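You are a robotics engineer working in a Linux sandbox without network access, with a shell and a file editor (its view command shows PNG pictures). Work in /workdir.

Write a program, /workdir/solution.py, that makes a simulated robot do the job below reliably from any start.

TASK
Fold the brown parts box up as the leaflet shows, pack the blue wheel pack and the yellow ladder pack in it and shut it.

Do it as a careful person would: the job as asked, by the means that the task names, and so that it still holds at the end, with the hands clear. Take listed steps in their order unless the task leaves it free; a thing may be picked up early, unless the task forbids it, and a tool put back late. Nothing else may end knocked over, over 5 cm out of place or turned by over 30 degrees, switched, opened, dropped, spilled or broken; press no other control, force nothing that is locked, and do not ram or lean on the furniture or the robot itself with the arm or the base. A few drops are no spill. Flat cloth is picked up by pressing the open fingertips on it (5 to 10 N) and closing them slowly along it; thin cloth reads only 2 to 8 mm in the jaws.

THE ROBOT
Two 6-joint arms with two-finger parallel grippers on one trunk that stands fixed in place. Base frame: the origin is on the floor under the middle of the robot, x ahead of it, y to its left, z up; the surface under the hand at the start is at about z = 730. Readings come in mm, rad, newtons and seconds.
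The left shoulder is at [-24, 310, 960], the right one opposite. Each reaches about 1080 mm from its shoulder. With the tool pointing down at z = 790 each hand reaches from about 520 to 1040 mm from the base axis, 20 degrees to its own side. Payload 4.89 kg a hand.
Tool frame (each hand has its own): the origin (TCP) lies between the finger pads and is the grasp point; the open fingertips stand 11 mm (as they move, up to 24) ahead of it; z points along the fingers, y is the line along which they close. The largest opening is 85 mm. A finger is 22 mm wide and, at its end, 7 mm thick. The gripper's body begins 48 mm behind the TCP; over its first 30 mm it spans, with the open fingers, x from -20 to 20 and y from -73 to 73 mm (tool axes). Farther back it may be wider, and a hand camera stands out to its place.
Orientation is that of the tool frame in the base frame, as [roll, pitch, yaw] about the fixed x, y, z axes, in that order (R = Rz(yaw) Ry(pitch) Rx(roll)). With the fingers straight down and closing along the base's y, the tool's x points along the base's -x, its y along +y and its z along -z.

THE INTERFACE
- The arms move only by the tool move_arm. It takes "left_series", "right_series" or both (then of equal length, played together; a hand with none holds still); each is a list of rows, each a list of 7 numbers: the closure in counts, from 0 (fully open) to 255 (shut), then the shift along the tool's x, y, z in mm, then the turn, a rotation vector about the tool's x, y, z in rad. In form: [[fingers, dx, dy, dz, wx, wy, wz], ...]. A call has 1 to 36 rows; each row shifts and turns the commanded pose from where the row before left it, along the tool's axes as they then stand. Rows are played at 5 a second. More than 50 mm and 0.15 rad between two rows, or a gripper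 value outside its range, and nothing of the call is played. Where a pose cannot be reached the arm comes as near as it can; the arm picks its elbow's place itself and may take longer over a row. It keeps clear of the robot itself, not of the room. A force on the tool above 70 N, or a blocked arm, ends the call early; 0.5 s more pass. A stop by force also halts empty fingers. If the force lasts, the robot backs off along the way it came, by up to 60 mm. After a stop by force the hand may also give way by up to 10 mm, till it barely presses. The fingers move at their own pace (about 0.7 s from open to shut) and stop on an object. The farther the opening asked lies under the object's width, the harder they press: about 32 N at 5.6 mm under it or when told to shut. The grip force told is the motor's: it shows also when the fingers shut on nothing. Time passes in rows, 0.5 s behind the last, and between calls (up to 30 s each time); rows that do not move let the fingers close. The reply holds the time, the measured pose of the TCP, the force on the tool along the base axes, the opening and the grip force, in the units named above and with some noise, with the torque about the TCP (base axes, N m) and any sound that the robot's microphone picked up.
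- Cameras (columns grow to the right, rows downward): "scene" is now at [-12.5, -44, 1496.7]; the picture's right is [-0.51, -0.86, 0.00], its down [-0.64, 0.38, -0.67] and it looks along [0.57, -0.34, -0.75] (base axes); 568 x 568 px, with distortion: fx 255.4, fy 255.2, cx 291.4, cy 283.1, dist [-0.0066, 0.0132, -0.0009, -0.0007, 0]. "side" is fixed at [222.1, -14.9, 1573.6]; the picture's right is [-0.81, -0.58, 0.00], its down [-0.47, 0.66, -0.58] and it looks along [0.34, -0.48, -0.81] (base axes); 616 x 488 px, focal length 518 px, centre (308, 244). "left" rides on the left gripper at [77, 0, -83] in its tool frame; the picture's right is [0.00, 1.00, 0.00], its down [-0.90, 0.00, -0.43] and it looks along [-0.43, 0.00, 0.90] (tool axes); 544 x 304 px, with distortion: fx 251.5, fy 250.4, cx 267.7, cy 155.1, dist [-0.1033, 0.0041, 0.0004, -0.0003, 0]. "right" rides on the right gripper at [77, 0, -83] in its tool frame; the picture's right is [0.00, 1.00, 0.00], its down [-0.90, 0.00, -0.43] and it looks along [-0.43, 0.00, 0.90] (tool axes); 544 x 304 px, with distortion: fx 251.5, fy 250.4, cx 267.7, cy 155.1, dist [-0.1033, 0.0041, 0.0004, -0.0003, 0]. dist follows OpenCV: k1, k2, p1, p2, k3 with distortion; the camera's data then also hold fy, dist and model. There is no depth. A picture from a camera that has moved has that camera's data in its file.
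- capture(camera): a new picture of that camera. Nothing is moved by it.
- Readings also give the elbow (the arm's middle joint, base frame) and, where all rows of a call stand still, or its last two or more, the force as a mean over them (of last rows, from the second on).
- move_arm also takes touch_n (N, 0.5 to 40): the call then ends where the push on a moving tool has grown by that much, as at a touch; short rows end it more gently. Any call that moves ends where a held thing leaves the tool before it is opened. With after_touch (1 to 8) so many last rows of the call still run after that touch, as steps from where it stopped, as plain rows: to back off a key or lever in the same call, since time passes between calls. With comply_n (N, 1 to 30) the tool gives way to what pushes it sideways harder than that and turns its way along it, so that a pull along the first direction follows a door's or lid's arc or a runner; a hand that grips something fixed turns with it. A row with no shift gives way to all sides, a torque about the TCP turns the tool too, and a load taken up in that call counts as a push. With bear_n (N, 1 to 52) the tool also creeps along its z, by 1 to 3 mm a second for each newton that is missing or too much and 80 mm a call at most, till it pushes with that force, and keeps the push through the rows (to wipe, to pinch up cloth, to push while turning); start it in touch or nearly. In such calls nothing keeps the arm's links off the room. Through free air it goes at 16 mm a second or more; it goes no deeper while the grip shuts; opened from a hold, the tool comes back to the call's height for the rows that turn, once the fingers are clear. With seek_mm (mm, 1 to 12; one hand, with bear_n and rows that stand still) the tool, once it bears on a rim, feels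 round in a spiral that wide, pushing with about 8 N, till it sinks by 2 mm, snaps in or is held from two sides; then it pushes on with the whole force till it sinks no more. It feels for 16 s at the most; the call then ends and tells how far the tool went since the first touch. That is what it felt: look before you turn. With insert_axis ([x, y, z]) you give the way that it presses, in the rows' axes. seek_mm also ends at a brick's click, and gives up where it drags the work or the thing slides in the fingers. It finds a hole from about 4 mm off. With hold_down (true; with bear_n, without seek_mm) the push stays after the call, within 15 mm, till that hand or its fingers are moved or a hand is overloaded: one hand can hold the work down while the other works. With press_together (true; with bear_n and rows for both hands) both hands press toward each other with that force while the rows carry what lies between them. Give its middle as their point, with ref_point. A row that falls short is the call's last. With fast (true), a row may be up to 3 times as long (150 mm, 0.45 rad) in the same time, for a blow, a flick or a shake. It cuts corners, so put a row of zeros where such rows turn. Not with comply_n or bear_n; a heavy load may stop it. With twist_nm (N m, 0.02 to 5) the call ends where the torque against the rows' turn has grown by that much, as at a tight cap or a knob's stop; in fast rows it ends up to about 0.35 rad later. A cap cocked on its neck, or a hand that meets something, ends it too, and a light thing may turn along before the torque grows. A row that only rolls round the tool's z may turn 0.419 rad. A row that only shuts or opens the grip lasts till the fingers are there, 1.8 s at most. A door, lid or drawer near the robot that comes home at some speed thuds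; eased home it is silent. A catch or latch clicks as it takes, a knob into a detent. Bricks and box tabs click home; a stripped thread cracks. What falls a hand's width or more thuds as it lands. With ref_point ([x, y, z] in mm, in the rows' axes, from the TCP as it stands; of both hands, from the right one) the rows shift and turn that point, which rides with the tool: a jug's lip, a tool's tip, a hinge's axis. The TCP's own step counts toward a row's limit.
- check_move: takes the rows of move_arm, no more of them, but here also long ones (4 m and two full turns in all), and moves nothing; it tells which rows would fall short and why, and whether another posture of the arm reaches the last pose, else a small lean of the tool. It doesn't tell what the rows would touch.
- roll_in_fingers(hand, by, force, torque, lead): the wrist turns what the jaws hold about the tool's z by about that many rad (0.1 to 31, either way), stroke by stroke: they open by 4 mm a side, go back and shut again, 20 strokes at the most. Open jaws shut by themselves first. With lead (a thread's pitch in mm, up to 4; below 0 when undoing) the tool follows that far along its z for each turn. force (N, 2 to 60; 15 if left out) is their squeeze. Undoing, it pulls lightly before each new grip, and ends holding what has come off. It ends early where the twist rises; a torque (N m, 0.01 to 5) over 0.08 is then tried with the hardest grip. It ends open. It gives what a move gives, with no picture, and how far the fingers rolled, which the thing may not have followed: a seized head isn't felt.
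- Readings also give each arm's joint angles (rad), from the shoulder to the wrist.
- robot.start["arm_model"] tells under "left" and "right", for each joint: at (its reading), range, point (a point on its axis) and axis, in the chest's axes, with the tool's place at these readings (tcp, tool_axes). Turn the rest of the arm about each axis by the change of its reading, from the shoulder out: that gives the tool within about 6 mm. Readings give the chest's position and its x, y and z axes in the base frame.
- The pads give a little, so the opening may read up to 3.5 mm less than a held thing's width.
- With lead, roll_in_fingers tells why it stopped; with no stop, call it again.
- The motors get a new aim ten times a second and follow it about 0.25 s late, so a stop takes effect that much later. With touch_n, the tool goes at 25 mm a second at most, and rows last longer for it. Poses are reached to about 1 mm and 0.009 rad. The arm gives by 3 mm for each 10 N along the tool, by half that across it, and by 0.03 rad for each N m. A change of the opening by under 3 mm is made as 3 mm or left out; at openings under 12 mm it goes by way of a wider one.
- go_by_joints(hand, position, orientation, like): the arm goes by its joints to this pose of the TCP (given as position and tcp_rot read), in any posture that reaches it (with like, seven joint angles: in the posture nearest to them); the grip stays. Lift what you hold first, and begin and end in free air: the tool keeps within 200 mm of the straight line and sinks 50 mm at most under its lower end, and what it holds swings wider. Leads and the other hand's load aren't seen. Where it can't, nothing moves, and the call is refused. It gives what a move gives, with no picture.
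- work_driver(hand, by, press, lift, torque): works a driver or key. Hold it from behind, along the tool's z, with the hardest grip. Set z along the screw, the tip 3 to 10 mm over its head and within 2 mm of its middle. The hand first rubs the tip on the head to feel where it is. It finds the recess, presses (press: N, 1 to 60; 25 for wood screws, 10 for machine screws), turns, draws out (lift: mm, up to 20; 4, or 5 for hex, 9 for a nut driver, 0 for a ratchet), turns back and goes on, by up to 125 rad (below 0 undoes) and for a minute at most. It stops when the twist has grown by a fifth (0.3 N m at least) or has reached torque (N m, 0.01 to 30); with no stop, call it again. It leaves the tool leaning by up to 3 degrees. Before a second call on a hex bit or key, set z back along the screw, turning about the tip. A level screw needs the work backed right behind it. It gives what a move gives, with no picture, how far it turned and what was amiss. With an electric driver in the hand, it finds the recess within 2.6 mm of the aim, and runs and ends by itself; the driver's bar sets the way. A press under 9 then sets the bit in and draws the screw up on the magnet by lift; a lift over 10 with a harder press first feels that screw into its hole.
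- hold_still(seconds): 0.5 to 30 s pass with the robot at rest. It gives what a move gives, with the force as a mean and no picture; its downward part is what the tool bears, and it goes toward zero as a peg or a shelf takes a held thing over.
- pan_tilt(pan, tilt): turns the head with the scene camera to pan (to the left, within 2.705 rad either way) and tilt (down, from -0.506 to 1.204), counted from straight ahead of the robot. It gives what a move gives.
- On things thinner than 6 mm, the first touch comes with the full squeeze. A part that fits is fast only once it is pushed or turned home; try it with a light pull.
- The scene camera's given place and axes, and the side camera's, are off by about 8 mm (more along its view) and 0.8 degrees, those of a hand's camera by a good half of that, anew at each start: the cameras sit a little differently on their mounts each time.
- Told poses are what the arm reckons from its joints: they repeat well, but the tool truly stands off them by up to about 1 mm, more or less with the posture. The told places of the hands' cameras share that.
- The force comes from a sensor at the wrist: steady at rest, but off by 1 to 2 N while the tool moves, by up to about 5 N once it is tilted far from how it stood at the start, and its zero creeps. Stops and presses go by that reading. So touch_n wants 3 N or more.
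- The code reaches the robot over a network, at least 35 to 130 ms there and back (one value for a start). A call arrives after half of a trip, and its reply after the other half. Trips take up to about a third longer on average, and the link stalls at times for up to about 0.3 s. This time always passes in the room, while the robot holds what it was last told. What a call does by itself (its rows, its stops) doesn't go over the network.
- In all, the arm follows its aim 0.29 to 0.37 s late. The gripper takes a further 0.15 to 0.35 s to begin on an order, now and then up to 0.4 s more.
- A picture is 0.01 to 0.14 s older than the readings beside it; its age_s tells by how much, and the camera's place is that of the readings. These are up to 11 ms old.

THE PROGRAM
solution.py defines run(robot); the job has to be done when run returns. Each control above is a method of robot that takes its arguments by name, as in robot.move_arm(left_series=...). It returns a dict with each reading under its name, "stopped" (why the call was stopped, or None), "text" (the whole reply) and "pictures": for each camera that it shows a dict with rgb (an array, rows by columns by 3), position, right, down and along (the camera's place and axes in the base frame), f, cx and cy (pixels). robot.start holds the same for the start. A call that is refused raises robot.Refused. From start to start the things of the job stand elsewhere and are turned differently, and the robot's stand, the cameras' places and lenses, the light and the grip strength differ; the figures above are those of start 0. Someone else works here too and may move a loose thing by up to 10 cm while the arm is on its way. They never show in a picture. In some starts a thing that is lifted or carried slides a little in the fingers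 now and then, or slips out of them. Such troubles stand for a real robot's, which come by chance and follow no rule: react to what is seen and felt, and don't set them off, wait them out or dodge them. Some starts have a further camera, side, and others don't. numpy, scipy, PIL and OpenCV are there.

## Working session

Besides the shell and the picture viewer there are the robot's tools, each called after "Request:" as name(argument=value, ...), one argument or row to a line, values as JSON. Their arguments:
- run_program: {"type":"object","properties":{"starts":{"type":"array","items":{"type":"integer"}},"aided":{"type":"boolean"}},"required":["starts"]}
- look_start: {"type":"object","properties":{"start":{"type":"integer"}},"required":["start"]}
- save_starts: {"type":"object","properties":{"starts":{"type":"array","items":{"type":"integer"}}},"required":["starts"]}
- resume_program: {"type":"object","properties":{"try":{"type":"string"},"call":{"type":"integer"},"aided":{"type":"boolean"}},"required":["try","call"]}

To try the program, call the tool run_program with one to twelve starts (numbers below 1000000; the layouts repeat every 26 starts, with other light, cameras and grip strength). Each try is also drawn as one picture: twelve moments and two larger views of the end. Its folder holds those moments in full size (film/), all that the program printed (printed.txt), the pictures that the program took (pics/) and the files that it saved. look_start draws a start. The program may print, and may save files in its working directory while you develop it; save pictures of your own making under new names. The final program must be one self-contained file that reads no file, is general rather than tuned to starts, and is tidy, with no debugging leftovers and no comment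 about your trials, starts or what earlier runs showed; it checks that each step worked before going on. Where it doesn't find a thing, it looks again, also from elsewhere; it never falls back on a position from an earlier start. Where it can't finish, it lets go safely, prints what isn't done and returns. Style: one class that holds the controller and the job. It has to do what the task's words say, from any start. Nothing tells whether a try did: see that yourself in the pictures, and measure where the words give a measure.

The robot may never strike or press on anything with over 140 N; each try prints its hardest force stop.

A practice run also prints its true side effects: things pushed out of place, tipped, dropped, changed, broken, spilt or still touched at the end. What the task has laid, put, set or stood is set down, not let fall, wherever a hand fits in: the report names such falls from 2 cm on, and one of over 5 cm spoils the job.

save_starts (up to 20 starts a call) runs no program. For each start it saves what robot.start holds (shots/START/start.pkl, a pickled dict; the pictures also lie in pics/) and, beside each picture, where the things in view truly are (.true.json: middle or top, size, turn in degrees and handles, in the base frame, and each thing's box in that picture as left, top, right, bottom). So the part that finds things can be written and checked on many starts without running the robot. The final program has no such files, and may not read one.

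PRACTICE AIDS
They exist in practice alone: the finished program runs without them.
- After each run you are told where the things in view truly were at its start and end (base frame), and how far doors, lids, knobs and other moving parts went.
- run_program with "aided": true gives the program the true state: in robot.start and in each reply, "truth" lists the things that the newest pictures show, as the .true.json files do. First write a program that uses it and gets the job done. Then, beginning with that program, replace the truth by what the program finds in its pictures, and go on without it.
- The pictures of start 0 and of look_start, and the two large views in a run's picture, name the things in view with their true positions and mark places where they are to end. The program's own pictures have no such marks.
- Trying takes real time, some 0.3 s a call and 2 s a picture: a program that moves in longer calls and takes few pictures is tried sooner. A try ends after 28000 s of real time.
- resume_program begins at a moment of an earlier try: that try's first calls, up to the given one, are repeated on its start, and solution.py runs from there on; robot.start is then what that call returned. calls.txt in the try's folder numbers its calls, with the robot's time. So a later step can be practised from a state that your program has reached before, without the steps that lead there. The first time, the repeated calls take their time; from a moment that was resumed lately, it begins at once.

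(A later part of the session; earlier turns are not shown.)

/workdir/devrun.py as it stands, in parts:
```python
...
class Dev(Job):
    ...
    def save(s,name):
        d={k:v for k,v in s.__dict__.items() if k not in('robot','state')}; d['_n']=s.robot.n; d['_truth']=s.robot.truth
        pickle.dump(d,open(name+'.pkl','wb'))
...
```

View /workdir/runs/075_start120/film.png

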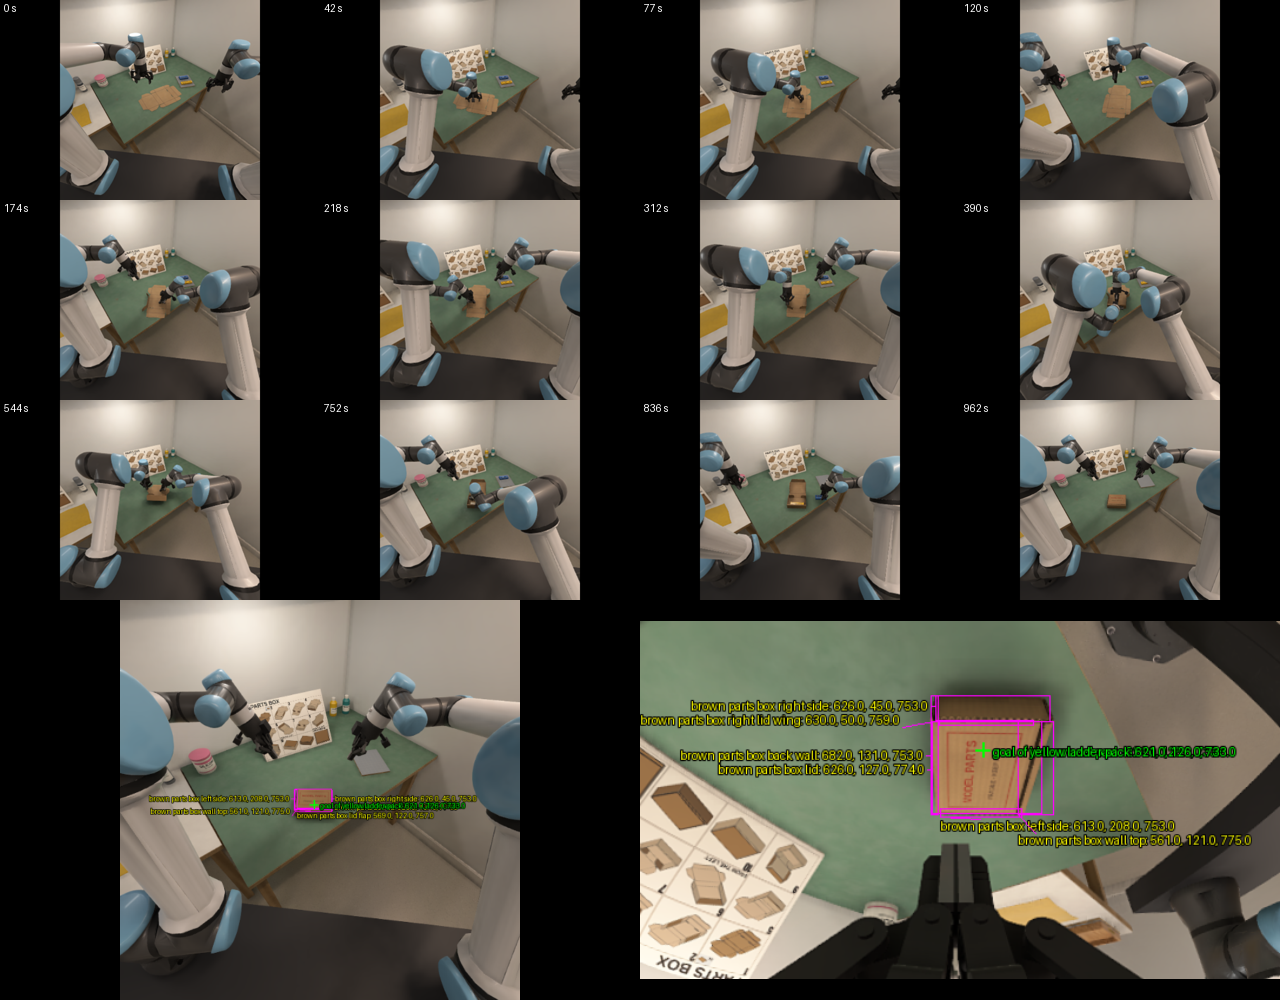

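Request:
run_program(
  starts=[123,124,125,128,137,150],
)

```text
start 123: the program ran to its end; ended at 876 s after 354 calls; force stops 0; side effects: none; picture: runs/076_start123/film.png
truly, at the start (base frame, mm): brown parts box middle [570.0, -287.0, 731.0], turned -60.0 degrees; blue wheel pack middle [403.0, -707.0, 747.0], turned 86.0 degrees; brown parts box inside top [572.0, -286.0, 733.0], turned -60.0 degrees; yellow ladder pack middle [493.0, -713.0, 747.0], turned 86.0 degrees; brown parts box left side middle [518.0, -197.0, 731.0], turned to 0.0 degrees (shut 90.0, open 0.0); brown parts box left back ear middle [590.0, -156.0, 731.0], turned to 0.0 degrees (shut 90.0, open 0.0); brown parts box left front ear middle [445.0, -240.0, 731.0], turned to -0.0 degrees (shut 90.0, open 0.0); brown parts box left lid wing middle [666.0, -124.0, 731.0], turned to 0.0 degrees (shut 90.0, open 0.0); brown parts box back wall middle [642.0, -245.0, 731.0], turned to -0.0 degrees (shut 90.0, open 0.0); brown parts box lid middle [710.0, -206.0, 731.0], turned to -0.0 degrees (shut 90.0, open 0.0); brown parts box front wall middle [498.0, -328.0, 731.0], turned to -0.0 degrees (shut 90.0, open 0.0); spares project board middle [448.0, -710.0, 734.0], turned 86.0 degrees; brown parts box wall top middle [477.0, -341.0, 731.0], turned to -0.0 degrees (shut 90.0, open 0.0); brown parts box inner wall middle [455.0, -353.0, 731.0], turned to 0.0 degrees (shut 90.0, open 0.0); brown parts box lid flap middle [773.0, -169.0, 731.0], turned to 0.0 degrees (shut 90.0, open 0.0)
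truly, at the end (base frame, mm): brown parts box middle [517.0, -84.0, 731.0], turned -96.0 degrees; blue wheel pack middle [495.0, -85.0, 741.0], turned -95.0 degrees; brown parts box inside top [518.0, -85.0, 733.0], turned -96.0 degrees; yellow ladder pack middle [542.0, -87.0, 741.0], turned -97.0 degrees; brown parts box right lid wing middle [513.0, -161.0, 759.0], turned to 90.1 degrees (shut 90.0, open 0.0); brown parts box left lid wing middle [529.0, -8.0, 759.0], turned to 89.9 degrees (shut 90.0, open 0.0); brown parts box right side middle [508.0, -166.0, 753.0], turned to 90.0 degrees (shut 90.0, open 0.0); brown parts box left side middle [525.0, -3.0, 753.0], turned to 89.0 degrees (shut 90.0, open 0.0); brown parts box right back ear middle [569.0, -147.0, 753.0], turned to 89.3 degrees (shut 90.0, open 0.0); brown parts box left back ear middle [581.0, -33.0, 753.0], turned to 89.3 degrees (shut 90.0, open 0.0); brown parts box lid middle [524.0, -85.0, 775.0], turned to 92.6 degrees (shut 90.0, open 0.0); brown parts box right front ear middle [453.0, -132.0, 753.0], turned to 89.5 degrees (shut 90.0, open 0.0); brown parts box left front ear middle [464.0, -24.0, 753.0], turned to 89.5 degrees (shut 90.0, open 0.0); brown parts box wall top middle [458.0, -78.0, 775.0], turned to 81.6 degrees (shut 90.0, open 0.0); brown parts box back wall middle [579.0, -91.0, 753.0], turned to 87.0 degrees (shut 90.0, open 0.0); brown parts box lid flap middle [467.0, -79.0, 758.0], turned to 86.8 degrees (shut 90.0, open 0.0)
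truly, parts that move: brown parts box left side turns from 90 (shut) to 0 (open) degrees: 0 at the start, 0 to 160.7 on the way, 89 at the end; brown parts box left back ear turns from 90 (shut) to 0 (open) degrees: 0 at the start, -77.9 to 161.8 on the way, 89.3 at the end; brown parts box left front ear turns from 90 (shut) to 0 (open) degrees: -0 at the start, -77.9 to 146 on the way, 89.5 at the end; brown parts box left lid wing turns from 90 (shut) to 0 (open) degrees: 0 at the start, 0 to 172 on the way, 89.9 at the end; brown parts box back wall turns from 90 (shut) to 0 (open) degrees: -0 at the start, -0.9 to 90.6 on the way, 87 at the end; brown parts box lid turns from 90 (shut) to 0 (open) degrees: -0 at the start, -0.2 to 92.6 on the way, 92.6 at the end; brown parts box front wall turns from 90 (shut) to 0 (open) degrees: -0 at the start, -0 to 90.6 on the way, 89.4 at the end; brown parts box wall top turns from 90 (shut) to 0 (open) degrees: -0 at the start, -0 to 97.5 on the way, 81.6 at the end
The box is folded, packed and shut.

start 124: the program ran to its end; ended at 884 s after 361 calls; force stops 0; side effects: none; picture: runs/076_start124/film.png
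truly, at the start (base frame, mm): brown parts box middle [480.0, -260.0, 731.0], turned -62.0 degrees; blue wheel pack middle [621.0, -649.0, 747.0], turned -108.0 degrees; brown parts box inside top [481.0, -259.0, 733.0], turned -62.0 degrees; yellow ladder pack middle [536.0, -620.0, 747.0], turned -108.0 degrees; brown parts box left back ear middle [505.0, -131.0, 731.0], turned to 0.0 degrees (shut 90.0, open 0.0); brown parts box left side middle [432.0, -169.0, 731.0], turned to 0.0 degrees (shut 90.0, open 0.0); brown parts box left lid wing middle [582.0, -102.0, 731.0], turned to 0.0 degrees (shut 90.0, open 0.0); brown parts box right front ear middle [452.0, -391.0, 731.0], turned to -0.0 degrees (shut 90.0, open 0.0); brown parts box back wall middle [553.0, -221.0, 731.0], turned to -0.0 degrees (shut 90.0, open 0.0); brown parts box right side middle [528.0, -351.0, 731.0], turned to 0.0 degrees (shut 90.0, open 0.0); brown parts box left front ear middle [356.0, -209.0, 731.0], turned to -0.0 degrees (shut 90.0, open 0.0); brown parts box inner wall middle [362.0, -322.0, 731.0], turned to 0.0 degrees (shut 90.0, open 0.0); brown parts box wall top middle [384.0, -310.0, 731.0], turned to -0.0 degrees (shut 90.0, open 0.0); brown parts box lid middle [622.0, -185.0, 731.0], turned to -0.0 degrees (shut 90.0, open 0.0); brown parts box front wall middle [406.0, -299.0, 731.0], turned to -0.0 degrees (shut 90.0, open 0.0); brown parts box lid flap middle [688.0, -151.0, 731.0], turned to 0.0 degrees (shut 90.0, open 0.0)
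truly, at the end (base frame, mm): brown parts box middle [522.0, -48.0, 731.0], turned -91.0 degrees; blue wheel pack middle [540.0, -48.0, 741.0], turned 88.0 degrees; brown parts box inside top [524.0, -48.0, 733.0], turned -91.0 degrees; yellow ladder pack middle [494.0, -50.0, 741.0], turned 90.0 degrees; brown parts box right lid wing middle [526.0, -125.0, 756.0], turned to 89.6 degrees (shut 90.0, open 0.0); brown parts box right side middle [521.0, -129.0, 753.0], turned to 90.0 degrees (shut 90.0, open 0.0); brown parts box left lid wing middle [528.0, 29.0, 756.0], turned to 89.9 degrees (shut 90.0, open 0.0); brown parts box left side middle [523.0, 34.0, 753.0], turned to 89.9 degrees (shut 90.0, open 0.0); brown parts box right back ear middle [580.0, -105.0, 753.0], turned to 89.4 degrees (shut 90.0, open 0.0); brown parts box left back ear middle [581.0, 9.0, 753.0], turned to 89.3 degrees (shut 90.0, open 0.0); brown parts box lid middle [529.0, -48.0, 772.0], turned to 95.4 degrees (shut 90.0, open 0.0); brown parts box right front ear middle [463.0, -101.0, 753.0], turned to 89.5 degrees (shut 90.0, open 0.0); brown parts box left front ear middle [464.0, 8.0, 753.0], turned to 89.5 degrees (shut 90.0, open 0.0); brown parts box wall top middle [463.0, -47.0, 775.0], turned to 80.4 degrees (shut 90.0, open 0.0); brown parts box back wall middle [585.0, -48.0, 753.0], turned to 87.2 degrees (shut 90.0, open 0.0); brown parts box inner wall middle [467.0, -47.0, 754.0], turned to 98.5 degrees (shut 90.0, open 0.0)
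truly, parts that move: brown parts box left back ear turns from 90 (shut) to 0 (open) degrees: 0 at the start, -77.6 to 162.7 on the way, 89.3 at the end; brown parts box left side turns from 90 (shut) to 0 (open) degrees: 0 at the start, 0 to 160.6 on the way, 89.9 at the end; brown parts box left lid wing turns from 90 (shut) to 0 (open) degrees: 0 at the start, 0 to 172 on the way, 89.9 at the end; brown parts box right front ear turns from 90 (shut) to 0 (open) degrees: -0 at the start, -78.9 to 142.2 on the way, 89.5 at the end; brown parts box back wall turns from 90 (shut) to 0 (open) degrees: -0 at the start, -1 to 90.7 on the way, 87.2 at the end; brown parts box right side turns from 90 (shut) to 0 (open) degrees: 0 at the start, 0 to 161.2 on the way, 90 at the end; brown parts box left front ear turns from 90 (shut) to 0 (open) degrees: -0 at the start, -77.6 to 145.7 on the way, 89.5 at the end; brown parts box inner wall turns from 90 (shut) to 0 (open) degrees: 0 at the start, 0 to 107.2 on the way, 98.5 at the end
The box is folded, packed and shut.

start 125: the program ran to its end; ended at 889 s after 379 calls; force stops 0; side effects: none; picture: runs/076_start125/film.png
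truly, at the start (base frame, mm): brown parts box middle [677.0, 141.0, 731.0], turned 115.0 degrees; blue wheel pack middle [958.0, -70.0, 747.0], turned 56.0 degrees; brown parts box inside top [675.0, 141.0, 733.0], turned 115.0 degrees; yellow ladder pack middle [1032.0, -120.0, 747.0], turned 56.0 degrees; brown parts box right front ear middle [711.0, 271.0, 731.0], turned to -0.0 degrees (shut 90.0, open 0.0); brown parts box right side middle [633.0, 235.0, 731.0], turned to -0.0 degrees (shut 90.0, open 0.0); brown parts box front wall middle [752.0, 177.0, 731.0], turned to -0.0 degrees (shut 90.0, open 0.0); brown parts box wall top middle [775.0, 187.0, 731.0], turned to 0.0 degrees (shut 90.0, open 0.0); brown parts box inner wall middle [797.0, 197.0, 731.0], turned to 0.0 degrees (shut 90.0, open 0.0); brown parts box right back ear middle [558.0, 200.0, 731.0], turned to 0.0 degrees (shut 90.0, open 0.0); brown parts box left lid wing middle [567.0, -12.0, 731.0], turned to 0.0 degrees (shut 90.0, open 0.0); brown parts box left back ear middle [645.0, 13.0, 731.0], turned to 0.0 degrees (shut 90.0, open 0.0); brown parts box back wall middle [601.0, 106.0, 731.0], turned to -0.0 degrees (shut 90.0, open 0.0); brown parts box right lid wing middle [489.0, 156.0, 731.0], turned to 0.0 degrees (shut 90.0, open 0.0); brown parts box left front ear middle [798.0, 84.0, 731.0], turned to -0.0 degrees (shut 90.0, open 0.0); brown parts box left side middle [720.0, 48.0, 731.0], turned to 0.0 degrees (shut 90.0, open 0.0)
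truly, at the end (base frame, mm): brown parts box middle [621.0, 159.0, 731.0], turned -85.0 degrees; blue wheel pack middle [602.0, 154.0, 741.0], turned 94.0 degrees; brown parts box inside top [623.0, 159.0, 733.0], turned -85.0 degrees; yellow ladder pack middle [645.0, 161.0, 741.0], turned 91.0 degrees; brown parts box left lid wing middle [620.0, 236.0, 756.0], turned to 89.5 degrees (shut 90.0, open 0.0); brown parts box right lid wing middle [633.0, 82.0, 756.0], turned to 88.1 degrees (shut 90.0, open 0.0); brown parts box left side middle [614.0, 240.0, 753.0], turned to 90.4 degrees (shut 90.0, open 0.0); brown parts box right side middle [628.0, 77.0, 753.0], turned to 89.8 degrees (shut 90.0, open 0.0); brown parts box left back ear middle [675.0, 220.0, 753.0], turned to 89.4 degrees (shut 90.0, open 0.0); brown parts box right back ear middle [684.0, 107.0, 753.0], turned to 89.3 degrees (shut 90.0, open 0.0); brown parts box lid middle [628.0, 159.0, 772.0], turned to 95.5 degrees (shut 90.0, open 0.0); brown parts box left front ear middle [558.0, 208.0, 753.0], turned to 89.6 degrees (shut 90.0, open 0.0); brown parts box right front ear middle [568.0, 99.0, 753.0], turned to 89.5 degrees (shut 90.0, open 0.0); brown parts box back wall middle [684.0, 164.0, 753.0], turned to 87.2 degrees (shut 90.0, open 0.0); brown parts box wall top middle [563.0, 154.0, 775.0], turned to 81.9 degrees (shut 90.0, open 0.0); brown parts box inner wall middle [567.0, 154.0, 754.0], turned to 97.1 degrees (shut 90.0, open 0.0)
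truly, parts that move: brown parts box right front ear turns from 90 (shut) to 0 (open) degrees: -0 at the start, -76.5 to 143.1 on the way, 89.5 at the end; brown parts box right side turns from 90 (shut) to 0 (open) degrees: -0 at the start, -0 to 160.3 on the way, 89.8 at the end; brown parts box front wall turns from 90 (shut) to 0 (open) degrees: -0 at the start, -0 to 90.6 on the way, 89.4 at the end; brown parts box wall top turns from 90 (shut) to 0 (open) degrees: 0 at the start, 0 to 98.6 on the way, 81.9 at the end; brown parts box inner wall turns from 90 (shut) to 0 (open) degrees: 0 at the start, 0 to 110.5 on the way, 97.1 at the end; brown parts box right back ear turns from 90 (shut) to 0 (open) degrees: 0 at the start, -76.4 to 162.2 on the way, 89.3 at the end; brown parts box left lid wing turns from 90 (shut) to 0 (open) degrees: 0 at the start, 0 to 172 on the way, 89.5 at the end; brown parts box left back ear turns from 90 (shut) to 0 (open) degrees: 0 at the start, -78.9 to 158.3 on the way, 89.4 at the end
The box is folded, packed and shut.

start 128: the program ran to its end; ended at 870 s after 364 calls; force stops 0; side effects: none; picture: runs/076_start128/film.png
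truly, at the start (base frame, mm): brown parts box middle [666.0, 169.0, 731.0], turned 21.0 degrees; blue wheel pack middle [879.0, -40.0, 747.0], turned 157.0 degrees; brown parts box inside top [665.0, 171.0, 733.0], turned 21.0 degrees; yellow ladder pack middle [914.0, 43.0, 747.0], turned 157.0 degrees; brown parts box lid flap middle [581.0, 388.0, 731.0], turned to 0.0 degrees (shut 90.0, open 0.0); brown parts box right lid wing middle [693.0, 356.0, 731.0], turned to 0.0 degrees (shut 90.0, open 0.0); brown parts box lid middle [608.0, 320.0, 731.0], turned to -0.0 degrees (shut 90.0, open 0.0); brown parts box right back ear middle [732.0, 283.0, 731.0], turned to 0.0 degrees (shut 90.0, open 0.0); brown parts box left lid wing middle [520.0, 289.0, 731.0], turned to 0.0 degrees (shut 90.0, open 0.0); brown parts box back wall middle [636.0, 247.0, 731.0], turned to -0.0 degrees (shut 90.0, open 0.0); brown parts box left front ear middle [600.0, 53.0, 731.0], turned to -0.0 degrees (shut 90.0, open 0.0); brown parts box left back ear middle [540.0, 209.0, 731.0], turned to 0.0 degrees (shut 90.0, open 0.0); brown parts box right side middle [762.0, 206.0, 731.0], turned to 0.0 degrees (shut 90.0, open 0.0); brown parts box inner wall middle [713.0, 45.0, 731.0], turned to 0.0 degrees (shut 90.0, open 0.0); silicone tub middle [816.0, 735.0, 780.0], turned -31.0 degrees; brown parts box wall top middle [704.0, 68.0, 731.0], turned to -0.0 degrees (shut 90.0, open 0.0)
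truly, at the end (base frame, mm): brown parts box middle [534.0, 184.0, 731.0], turned -75.0 degrees; blue wheel pack middle [512.0, 178.0, 741.0], turned -78.0 degrees; brown parts box inside top [536.0, 185.0, 733.0], turned -75.0 degrees; yellow ladder pack middle [555.0, 189.0, 741.0], turned -75.0 degrees; brown parts box right lid wing middle [559.0, 111.0, 756.0], turned to 89.5 degrees (shut 90.0, open 0.0); brown parts box left lid wing middle [519.0, 260.0, 756.0], turned to 90.2 degrees (shut 90.0, open 0.0); brown parts box right side middle [556.0, 106.0, 753.0], turned to 90.0 degrees (shut 90.0, open 0.0); brown parts box left side middle [513.0, 263.0, 753.0], turned to 89.6 degrees (shut 90.0, open 0.0); brown parts box right back ear middle [606.0, 144.0, 753.0], turned to 89.3 degrees (shut 90.0, open 0.0); brown parts box left back ear middle [576.0, 255.0, 753.0], turned to 89.3 degrees (shut 90.0, open 0.0); brown parts box lid middle [541.0, 186.0, 772.0], turned to 95.2 degrees (shut 90.0, open 0.0); brown parts box left front ear middle [464.0, 222.0, 753.0], turned to 89.5 degrees (shut 90.0, open 0.0); brown parts box right front ear middle [492.0, 117.0, 753.0], turned to 89.5 degrees (shut 90.0, open 0.0); brown parts box back wall middle [595.0, 201.0, 753.0], turned to 87.2 degrees (shut 90.0, open 0.0); brown parts box wall top middle [478.0, 169.0, 775.0], turned to 81.8 degrees (shut 90.0, open 0.0); brown parts box lid flap middle [486.0, 171.0, 753.0], turned to 84.3 degrees (shut 90.0, open 0.0)
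truly, parts that move: brown parts box lid flap turns from 90 (shut) to 0 (open) degrees: 0 at the start, 0 to 109 on the way, 84.3 at the end; brown parts box right lid wing turns from 90 (shut) to 0 (open) degrees: 0 at the start, 0 to 171.9 on the way, 89.5 at the end; brown parts box lid turns from 90 (shut) to 0 (open) degrees: -0 at the start, -0.4 to 95.2 on the way, 95.2 at the end; brown parts box right back ear turns from 90 (shut) to 0 (open) degrees: 0 at the start, -78.6 to 161.9 on the way, 89.3 at the end; brown parts box left lid wing turns from 90 (shut) to 0 (open) degrees: 0 at the start, 0 to 172 on the way, 90.2 at the end; brown parts box back wall turns from 90 (shut) to 0 (open) degrees: -0 at the start, -0.9 to 90.9 on the way, 87.2 at the end; brown parts box left front ear turns from 90 (shut) to 0 (open) degrees: -0 at the start, -78.5 to 143 on the way, 89.5 at the end; brown parts box left back ear turns from 90 (shut) to 0 (open) degrees: 0 at the start, -78.5 to 163.2 on the way, 89.3 at the end
The box is folded, packed and shut.

start 137: the program ran to its end; ended at 902 s after 371 calls; force stops 0; side effects: none; picture: runs/076_start137/film.png
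truly, at the start (base frame, mm): brown parts box middle [479.0, -319.0, 731.0], turned -38.0 degrees; blue wheel pack middle [497.0, -554.0, 747.0], turned 0.0 degrees; brown parts box inside top [480.0, -318.0, 733.0], turned -38.0 degrees; yellow ladder pack middle [498.0, -644.0, 747.0], turned 0.0 degrees; brown parts box inner wall middle [396.0, -423.0, 731.0], turned to 0.0 degrees (shut 90.0, open 0.0); brown parts box wall top middle [412.0, -404.0, 731.0], turned to -0.0 degrees (shut 90.0, open 0.0); brown parts box front wall middle [427.0, -384.0, 731.0], turned to -0.0 degrees (shut 90.0, open 0.0); brown parts box right front ear middle [507.0, -450.0, 731.0], turned to -0.0 degrees (shut 90.0, open 0.0); brown parts box left lid wing middle [508.0, -133.0, 731.0], turned to 0.0 degrees (shut 90.0, open 0.0); spares project board middle [497.0, -599.0, 734.0], turned 0.0 degrees; brown parts box left front ear middle [345.0, -322.0, 731.0], turned to -0.0 degrees (shut 90.0, open 0.0); brown parts box left back ear middle [449.0, -190.0, 731.0], turned to 0.0 degrees (shut 90.0, open 0.0); brown parts box right side middle [560.0, -383.0, 731.0], turned to 0.0 degrees (shut 90.0, open 0.0); brown parts box lid middle [579.0, -192.0, 731.0], turned to -0.0 degrees (shut 90.0, open 0.0); brown parts box lid flap middle [625.0, -135.0, 731.0], turned to 0.0 degrees (shut 90.0, open 0.0); brown parts box back wall middle [531.0, -254.0, 731.0], turned to -0.0 degrees (shut 90.0, open 0.0)
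truly, at the end (base frame, mm): brown parts box middle [528.0, -41.0, 731.0], turned -90.0 degrees; blue wheel pack middle [507.0, -44.0, 741.0], turned 92.0 degrees; brown parts box inside top [530.0, -41.0, 733.0], turned -90.0 degrees; yellow ladder pack middle [553.0, -41.0, 741.0], turned 90.0 degrees; brown parts box right lid wing middle [533.0, -118.0, 759.0], turned to 90.6 degrees (shut 90.0, open 0.0); brown parts box left lid wing middle [533.0, 36.0, 759.0], turned to 91.2 degrees (shut 90.0, open 0.0); brown parts box right side middle [528.0, -123.0, 753.0], turned to 90.0 degrees (shut 90.0, open 0.0); brown parts box left side middle [529.0, 41.0, 753.0], turned to 89.4 degrees (shut 90.0, open 0.0); brown parts box right back ear middle [587.0, -99.0, 753.0], turned to 89.3 degrees (shut 90.0, open 0.0); brown parts box left back ear middle [587.0, 16.0, 753.0], turned to 89.3 degrees (shut 90.0, open 0.0); brown parts box lid middle [536.0, -41.0, 774.0], turned to 93.1 degrees (shut 90.0, open 0.0); brown parts box right front ear middle [470.0, -95.0, 753.0], turned to 89.5 degrees (shut 90.0, open 0.0); brown parts box left front ear middle [470.0, 14.0, 753.0], turned to 89.5 degrees (shut 90.0, open 0.0); brown parts box back wall middle [591.0, -41.0, 753.0], turned to 87.0 degrees (shut 90.0, open 0.0); brown parts box wall top middle [470.0, -41.0, 775.0], turned to 81.7 degrees (shut 90.0, open 0.0); brown parts box lid flap middle [478.0, -41.0, 757.0], turned to 86.3 degrees (shut 90.0, open 0.0)
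truly, parts that move: brown parts box inner wall turns from 90 (shut) to 0 (open) degrees: 0 at the start, 0 to 107.7 on the way, 97.2 at the end; brown parts box wall top turns from 90 (shut) to 0 (open) degrees: -0 at the start, -0 to 98.1 on the way, 81.7 at the end; brown parts box front wall turns from 90 (shut) to 0 (open) degrees: -0 at the start, -0 to 90.6 on the way, 89.4 at the end; brown parts box right front ear turns from 90 (shut) to 0 (open) degrees: -0 at the start, -78.8 to 145.4 on the way, 89.5 at the end; brown parts box left lid wing turns from 90 (shut) to 0 (open) degrees: 0 at the start, 0 to 172 on the way, 91.2 at the end; brown parts box left front ear turns from 90 (shut) to 0 (open) degrees: -0 at the start, -77.5 to 143.6 on the way, 89.5 at the end; brown parts box left back ear turns from 90 (shut) to 0 (open) degrees: 0 at the start, -77.5 to 162.1 on the way, 89.3 at the end; brown parts box right side turns from 90 (shut) to 0 (open) degrees: 0 at the start, 0 to 160.9 on the way, 90 at the end
The box is folded, packed and shut.

start 150: the program ran to its end; ended at 938 s after 371 calls; force stops 0; side effects: none; picture: runs/076_start150/film.png
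truly, at the start (base frame, mm): brown parts box middle [480.0, -260.0, 731.0], turned -62.0 degrees; blue wheel pack middle [621.0, -649.0, 747.0], turned -108.0 degrees; brown parts box inside top [481.0, -259.0, 733.0], turned -62.0 degrees; yellow ladder pack middle [536.0, -620.0, 747.0], turned -108.0 degrees; spares project board middle [578.0, -634.0, 734.0], turned -108.0 degrees; brown parts box left lid wing middle [582.0, -102.0, 731.0], turned to 0.0 degrees (shut 90.0, open 0.0); brown parts box left back ear middle [505.0, -131.0, 731.0], turned to 0.0 degrees (shut 90.0, open 0.0); brown parts box right front ear middle [452.0, -391.0, 731.0], turned to -0.0 degrees (shut 90.0, open 0.0); brown parts box lid middle [622.0, -185.0, 731.0], turned to -0.0 degrees (shut 90.0, open 0.0); brown parts box lid flap middle [688.0, -151.0, 731.0], turned to 0.0 degrees (shut 90.0, open 0.0); brown parts box left side middle [432.0, -169.0, 731.0], turned to 0.0 degrees (shut 90.0, open 0.0); brown parts box back wall middle [553.0, -221.0, 731.0], turned to -0.0 degrees (shut 90.0, open 0.0); brown parts box right side middle [528.0, -351.0, 731.0], turned to 0.0 degrees (shut 90.0, open 0.0); brown parts box right lid wing middle [668.0, -266.0, 731.0], turned to 0.0 degrees (shut 90.0, open 0.0); brown parts box left front ear middle [356.0, -209.0, 731.0], turned to -0.0 degrees (shut 90.0, open 0.0); brown parts box inner wall middle [362.0, -322.0, 731.0], turned to 0.0 degrees (shut 90.0, open 0.0)
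truly, at the end (base frame, mm): brown parts box middle [530.0, -53.0, 731.0], turned -87.0 degrees; blue wheel pack middle [549.0, -53.0, 741.0], turned 94.0 degrees; brown parts box inside top [531.0, -52.0, 733.0], turned -87.0 degrees; yellow ladder pack middle [506.0, -56.0, 741.0], turned 95.0 degrees; brown parts box right lid wing middle [538.0, -129.0, 758.0], turned to 91.2 degrees (shut 90.0, open 0.0); brown parts box left lid wing middle [530.0, 24.0, 758.0], turned to 91.2 degrees (shut 90.0, open 0.0); brown parts box right side middle [534.0, -134.0, 753.0], turned to 90.8 degrees (shut 90.0, open 0.0); brown parts box left side middle [525.0, 29.0, 753.0], turned to 89.1 degrees (shut 90.0, open 0.0); brown parts box right back ear middle [591.0, -106.0, 753.0], turned to 89.4 degrees (shut 90.0, open 0.0); brown parts box left back ear middle [585.0, 8.0, 753.0], turned to 89.5 degrees (shut 90.0, open 0.0); brown parts box lid middle [537.0, -52.0, 774.0], turned to 93.2 degrees (shut 90.0, open 0.0); brown parts box left front ear middle [469.0, -1.0, 753.0], turned to 89.5 degrees (shut 90.0, open 0.0); brown parts box right front ear middle [474.0, -110.0, 753.0], turned to 89.6 degrees (shut 90.0, open 0.0); brown parts box wall top middle [471.0, -56.0, 775.0], turned to 81.4 degrees (shut 90.0, open 0.0); brown parts box back wall middle [592.0, -49.0, 753.0], turned to 87.1 degrees (shut 90.0, open 0.0); brown parts box lid flap middle [480.0, -55.0, 757.0], turned to 86.2 degrees (shut 90.0, open 0.0)
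truly, parts that move: brown parts box left lid wing turns from 90 (shut) to 0 (open) degrees: 0 at the start, 0 to 172 on the way, 91.2 at the end; brown parts box left back ear turns from 90 (shut) to 0 (open) degrees: 0 at the start, -78 to 165.1 on the way, 89.5 at the end; brown parts box right front ear turns from 90 (shut) to 0 (open) degrees: -0 at the start, -78.8 to 144.6 on the way, 89.6 at the end; brown parts box lid turns from 90 (shut) to 0 (open) degrees: -0 at the start, -0.1 to 93.2 on the way, 93.2 at the end; brown parts box lid flap turns from 90 (shut) to 0 (open) degrees: 0 at the start, 0 to 108.4 on the way, 86.2 at the end; brown parts box left side turns from 90 (shut) to 0 (open) degrees: 0 at the start, 0 to 160.7 on the way, 89.1 at the end; brown parts box back wall turns from 90 (shut) to 0 (open) degrees: -0 at the start, -1 to 90.9 on the way, 87.1 at the end; brown parts box right side turns from 90 (shut) to 0 (open) degrees: 0 at the start, 0 to 161.1 on the way, 90.8 at the end
The box is folded, packed and shut.
```

```bash
cd /workdir
for d in runs/075_* runs/076_*; do cmp -s $d/solution.py solution.py && s=same || s=DIFFERENT; echo "$d $s $(tr '\n' '|' < $d/printed.txt)"; done
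head -5 runs/076_start150/calls.txt; tail -3 runs/076_start150/calls.txt; ls runs/076_start150/pics | tail -6
grep -il "held thing\|slip" runs/07[56]_*/calls.txt
python3 - <<'EOF'
import numpy as np
# box x,y,yaw | blue x,y,yaw | yellow x,y,yaw  as reported at the end
E={115:(595,140,-82,615,143,99,569,134,98),117:(618,167,-82,640,169,98,592,161,95),118:(610,83,-79,629,84,-76,582,75,-80),
119:(558,139,-80,537,134,-80,581,143,-81),120:(619,126,-85,638,125,95,593,123,92),122:(592,181,-78,574,175,-79,618,186,-77),
123:(517,-84,-96,495,-85,-95,542,-87,-97),124:(522,-48,-91,540,-48,88,494,-50,90),125:(621,159,-85,602,154,94,645,161,91),
128:(534,184,-75,512,178,-78,555,189,-75),137:(528,-41,-90,507,-44,92,553,-41,90),150:(530,-53,-87,549,-53,94,506,-56,95)}
R=lambda a:np.array([[np.cos(np.radians(a)),-np.sin(np.radians(a))],[np.sin(np.radians(a)),np.cos(np.radians(a))]])
for n,e in E.items():
    c=[]
    for (x,y,a),(l,w) in ((e[3:6],(100,46)),(e[6:9],(120,34))):
        c+=[R(-e[2])@(np.array([x-e[0],y-e[1]])+R(a)@[i*l/2,j*w/2]) for i in(-1,1) for j in(-1,1)]
    c=np.array(c); print(n,'x',c[:,0].min().round(),c[:,0].max().round(),'y',c[:,1].min().round(),c[:,1].max().round())
import glob
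from PIL import Image,ImageDraw
ds=sorted(glob.glob('runs/07[56]_*')); M=Image.new('RGB',(4*320,3*240))
for i,d in enumerate(ds):
    im=Image.open(sorted(glob.glob(d+'/pics/*right.png'))[-1]); w,h=im.size
    M.paste(im.crop((w//2-140,0,w//2+140,210)).resize((320,240)),(i%4*320,i//4*240)); ImageDraw.Draw(M).text((i%4*320+4,i//4*240+4),d[-3:],fill='yellow')
M.save('ends.png')
EOF
grep -n "open(\|pickle\|truth\|sys\.\|print(" solution.py; python3 -c "import ast;ast.parse(open('solution.py').read());print('parses')"
```

```text
runs/075_start115 same The box is folded, packed and shut.|
runs/075_start117 same The box is folded, packed and shut.|
runs/075_start118 same The box is folded, packed and shut.|
runs/075_start119 same The box is folded, packed and shut.|
runs/075_start120 same The box is folded, packed and shut.|
runs/075_start122 same The box is folded, packed and shut.|
runs/076_start123 same The box is folded, packed and shut.|
runs/076_start124 same The box is folded, packed and shut.|
runs/076_start125 same The box is folded, packed and shut.|
runs/076_start128 same The box is folded, packed and shut.|
runs/076_start137 same The box is folded, packed and shut.|
runs/076_start150 same The box is folded, packed and shut.|
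1 3.8 s move_arm
2 7.1 s move_arm
3 7.2 s capture
4 7.4 s capture
5 7.6 s capture
369 937.4 s move_arm
370 937.5 s capture
371 937.6 s capture
399_right.json
399_right.png
424_left.json
424_left.png
425_right.json
425_right.png
115 x -58.0 62.0 y -44.0 44.0
117 x -58.0 63.0 y -47.0 45.0
118 x -58.0 63.0 y -47.0 44.0
119 x -60.0 60.0 y -45.0 41.0
120 x -60.0 62.0 y -46.0 42.0
122 x -60.0 61.0 y -43.0 45.0
123 x -60.0 61.0 y -46.0 43.0
124 x -58.0 63.0 y -46.0 42.0
125 x -61.0 61.0 y -43.0 45.0
128 x -59.0 61.0 y -48.0 39.0
137 x -60.0 60.0 y -46.0 42.0
150 x -59.0 62.0 y -43.0 43.0
369:def footprint(solids, origin, size):
380:        mask = footprint(solids, -n * CELL, (2 * n + 1,) * 2)
526:            print("Interrupted:", trouble)
634:        blank = footprint(box_shape(self.box), GRID[0, 0], green.shape)
915:            print("The tabs weren't heard to click, but the front wall stands.")
1282:                print(f"Stopped, as {trouble}. Not done:", ", ".join(name for name, _ in steps[i:]))
1285:        print("The box is folded, packed and shut.")
parses
```

View /workdir/ends.png

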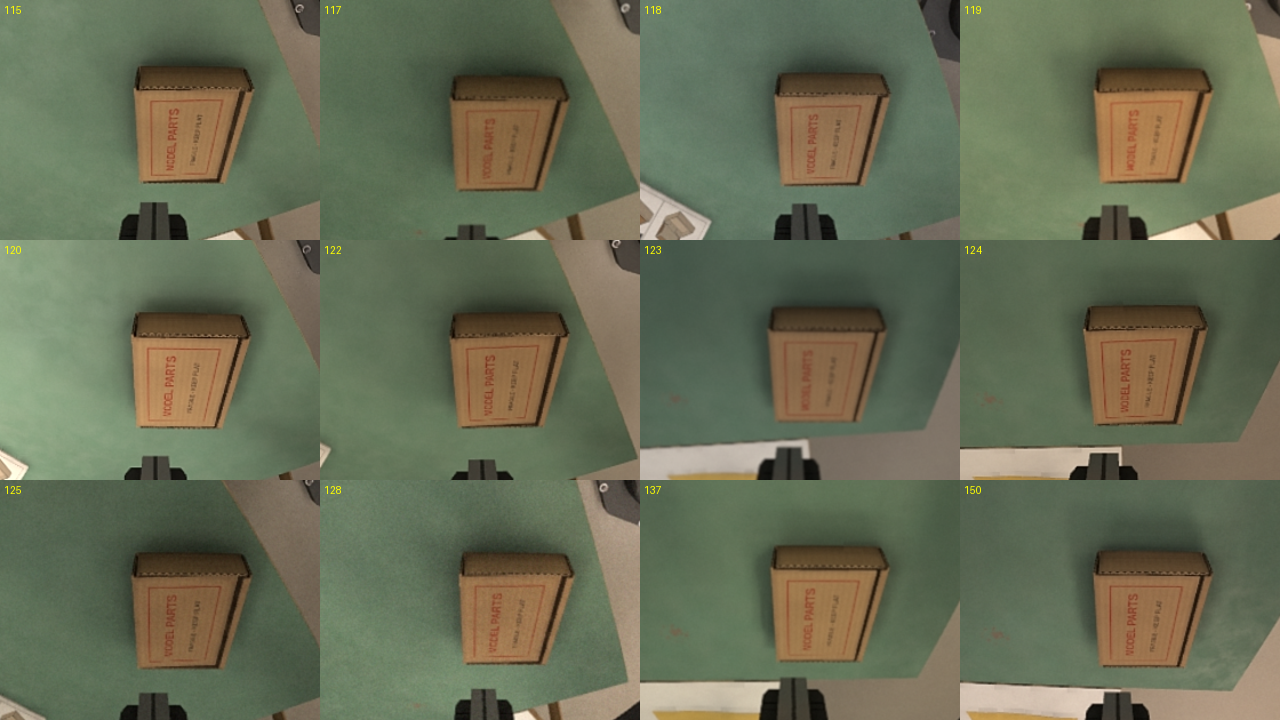

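```bash
cd /workdir && python3 - <<'EOF'
import glob,json,os
from PIL import Image,ImageDraw
for d in sorted(glob.glob('runs/07[56]_*')):
    f=sorted(glob.glob(d+'/pics/*.png')); print(d[-3:],len(f),''.join(os.path.basename(p).split('_')[1][0] for p in f))
f=[p for p in sorted(glob.glob('runs/075_start120/pics/*right.png'))][-17:-1]
M=Image.new('RGB',(4*340,4*190))
for i,p in enumerate(f):
    M.paste(Image.open(p).resize((340,190)),(i%4*340,i//4*190)); ImageDraw.Draw(M).text((i%4*340+4,i//4*190+4),os.path.basename(p)[:3],fill='yellow')
M.save('pack120.png')
EOF
```

```text
115 62 lrssllrsllllllllrrrrlrlrlrlrlrlrlrlrlllrlrrrrlrrlrrrrrlrrlrrlr
117 60 lrssllrsllllllrrrrlrlrlrlrlrlrlrlrlllrlrrrrlrrlrrrrrlrrlrrlr
118 61 lrssllrsllllllrrrrlrlrlrlrlrlrlrlrlllrlrrrrlrrlrrrrrrlrrlrrlr
119 61 lrssllrslllllllrrrrlrlrlrlrlrlrlrlrlllrlrrrrlrrlrrrrrlrrlrrlr
120 64 lrssllrslllllllrrrrlrlrlrlrlrlrlrlrlllrlrrrrrlrrlrrrrrrrlrrlrrlr
122 61 lrssllrslllllllrrrrlrlrlrlrlrlrlrlrlllrlrrrrlrrlrrrrrlrrlrrlr
123 60 lrssrlrsrrllllrrrrlrlrlrlrlrlrlrlrlllrlrrrrlrrlrrrrrlrrlrrlr
124 63 lrssrlrsrrrllllrrrrlrlrlrlrlrlrlrlrlllrlrrrrlrrlrrrrrrrlrrlrrlr
125 63 lrssllrsllllllrrrrlrlrlrlrlrlrlrlrlrlllrlrrrrlrrlrrrrrrlrrlrrlr
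128 61 lrssllrslllllllrrrrlrlrlrlrlrlrlrlrlllrlrrrrlrrlrrrrrlrrlrrlr
137 62 lrssrlrsrrrrllllrrrrlrlrlrlrlrlrlrlrlllrlrrrrlrrlrrrrrlrrlrrlr
150 62 lrssrlrsrrrllllrrrrlrlrlrlrlrlrlrlrllllrlrrrrlrrlrrrrrlrrlrrlr
```

View /workdir/pack120.png

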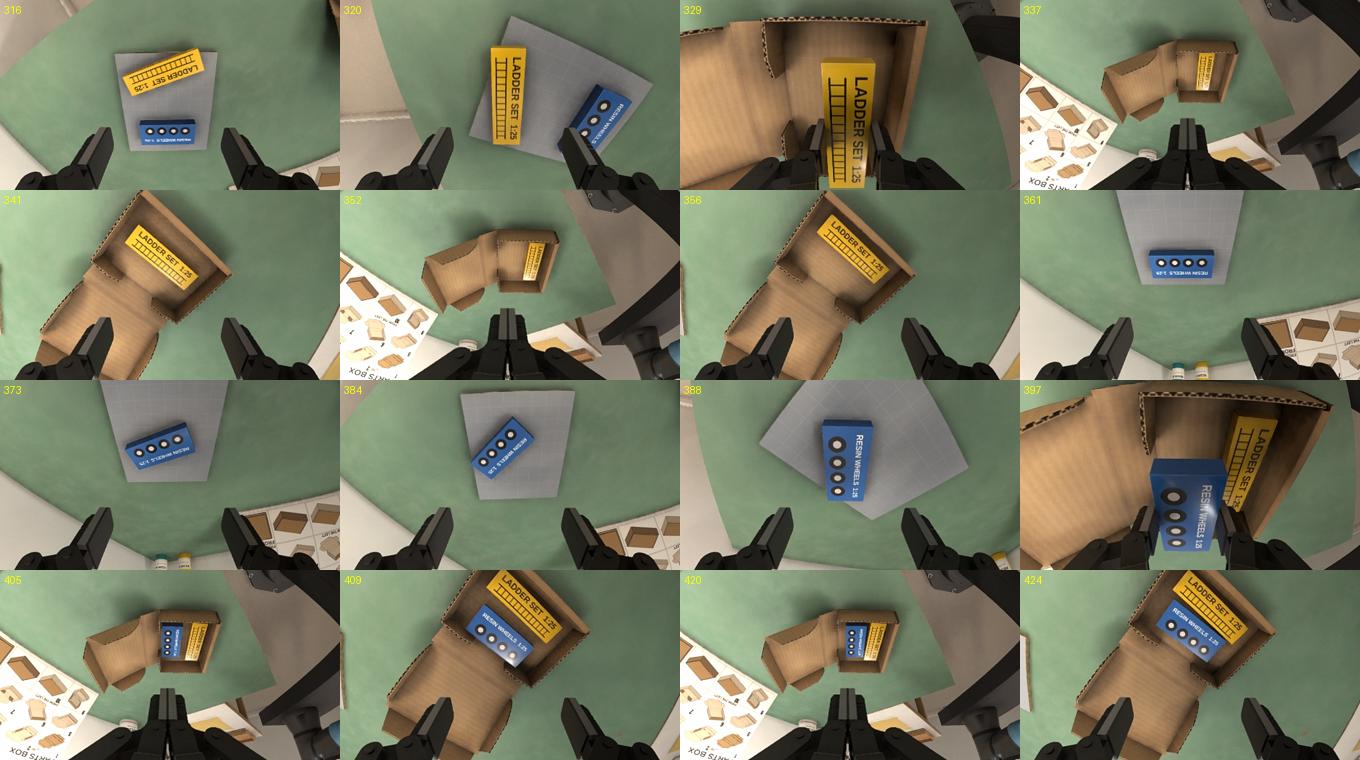

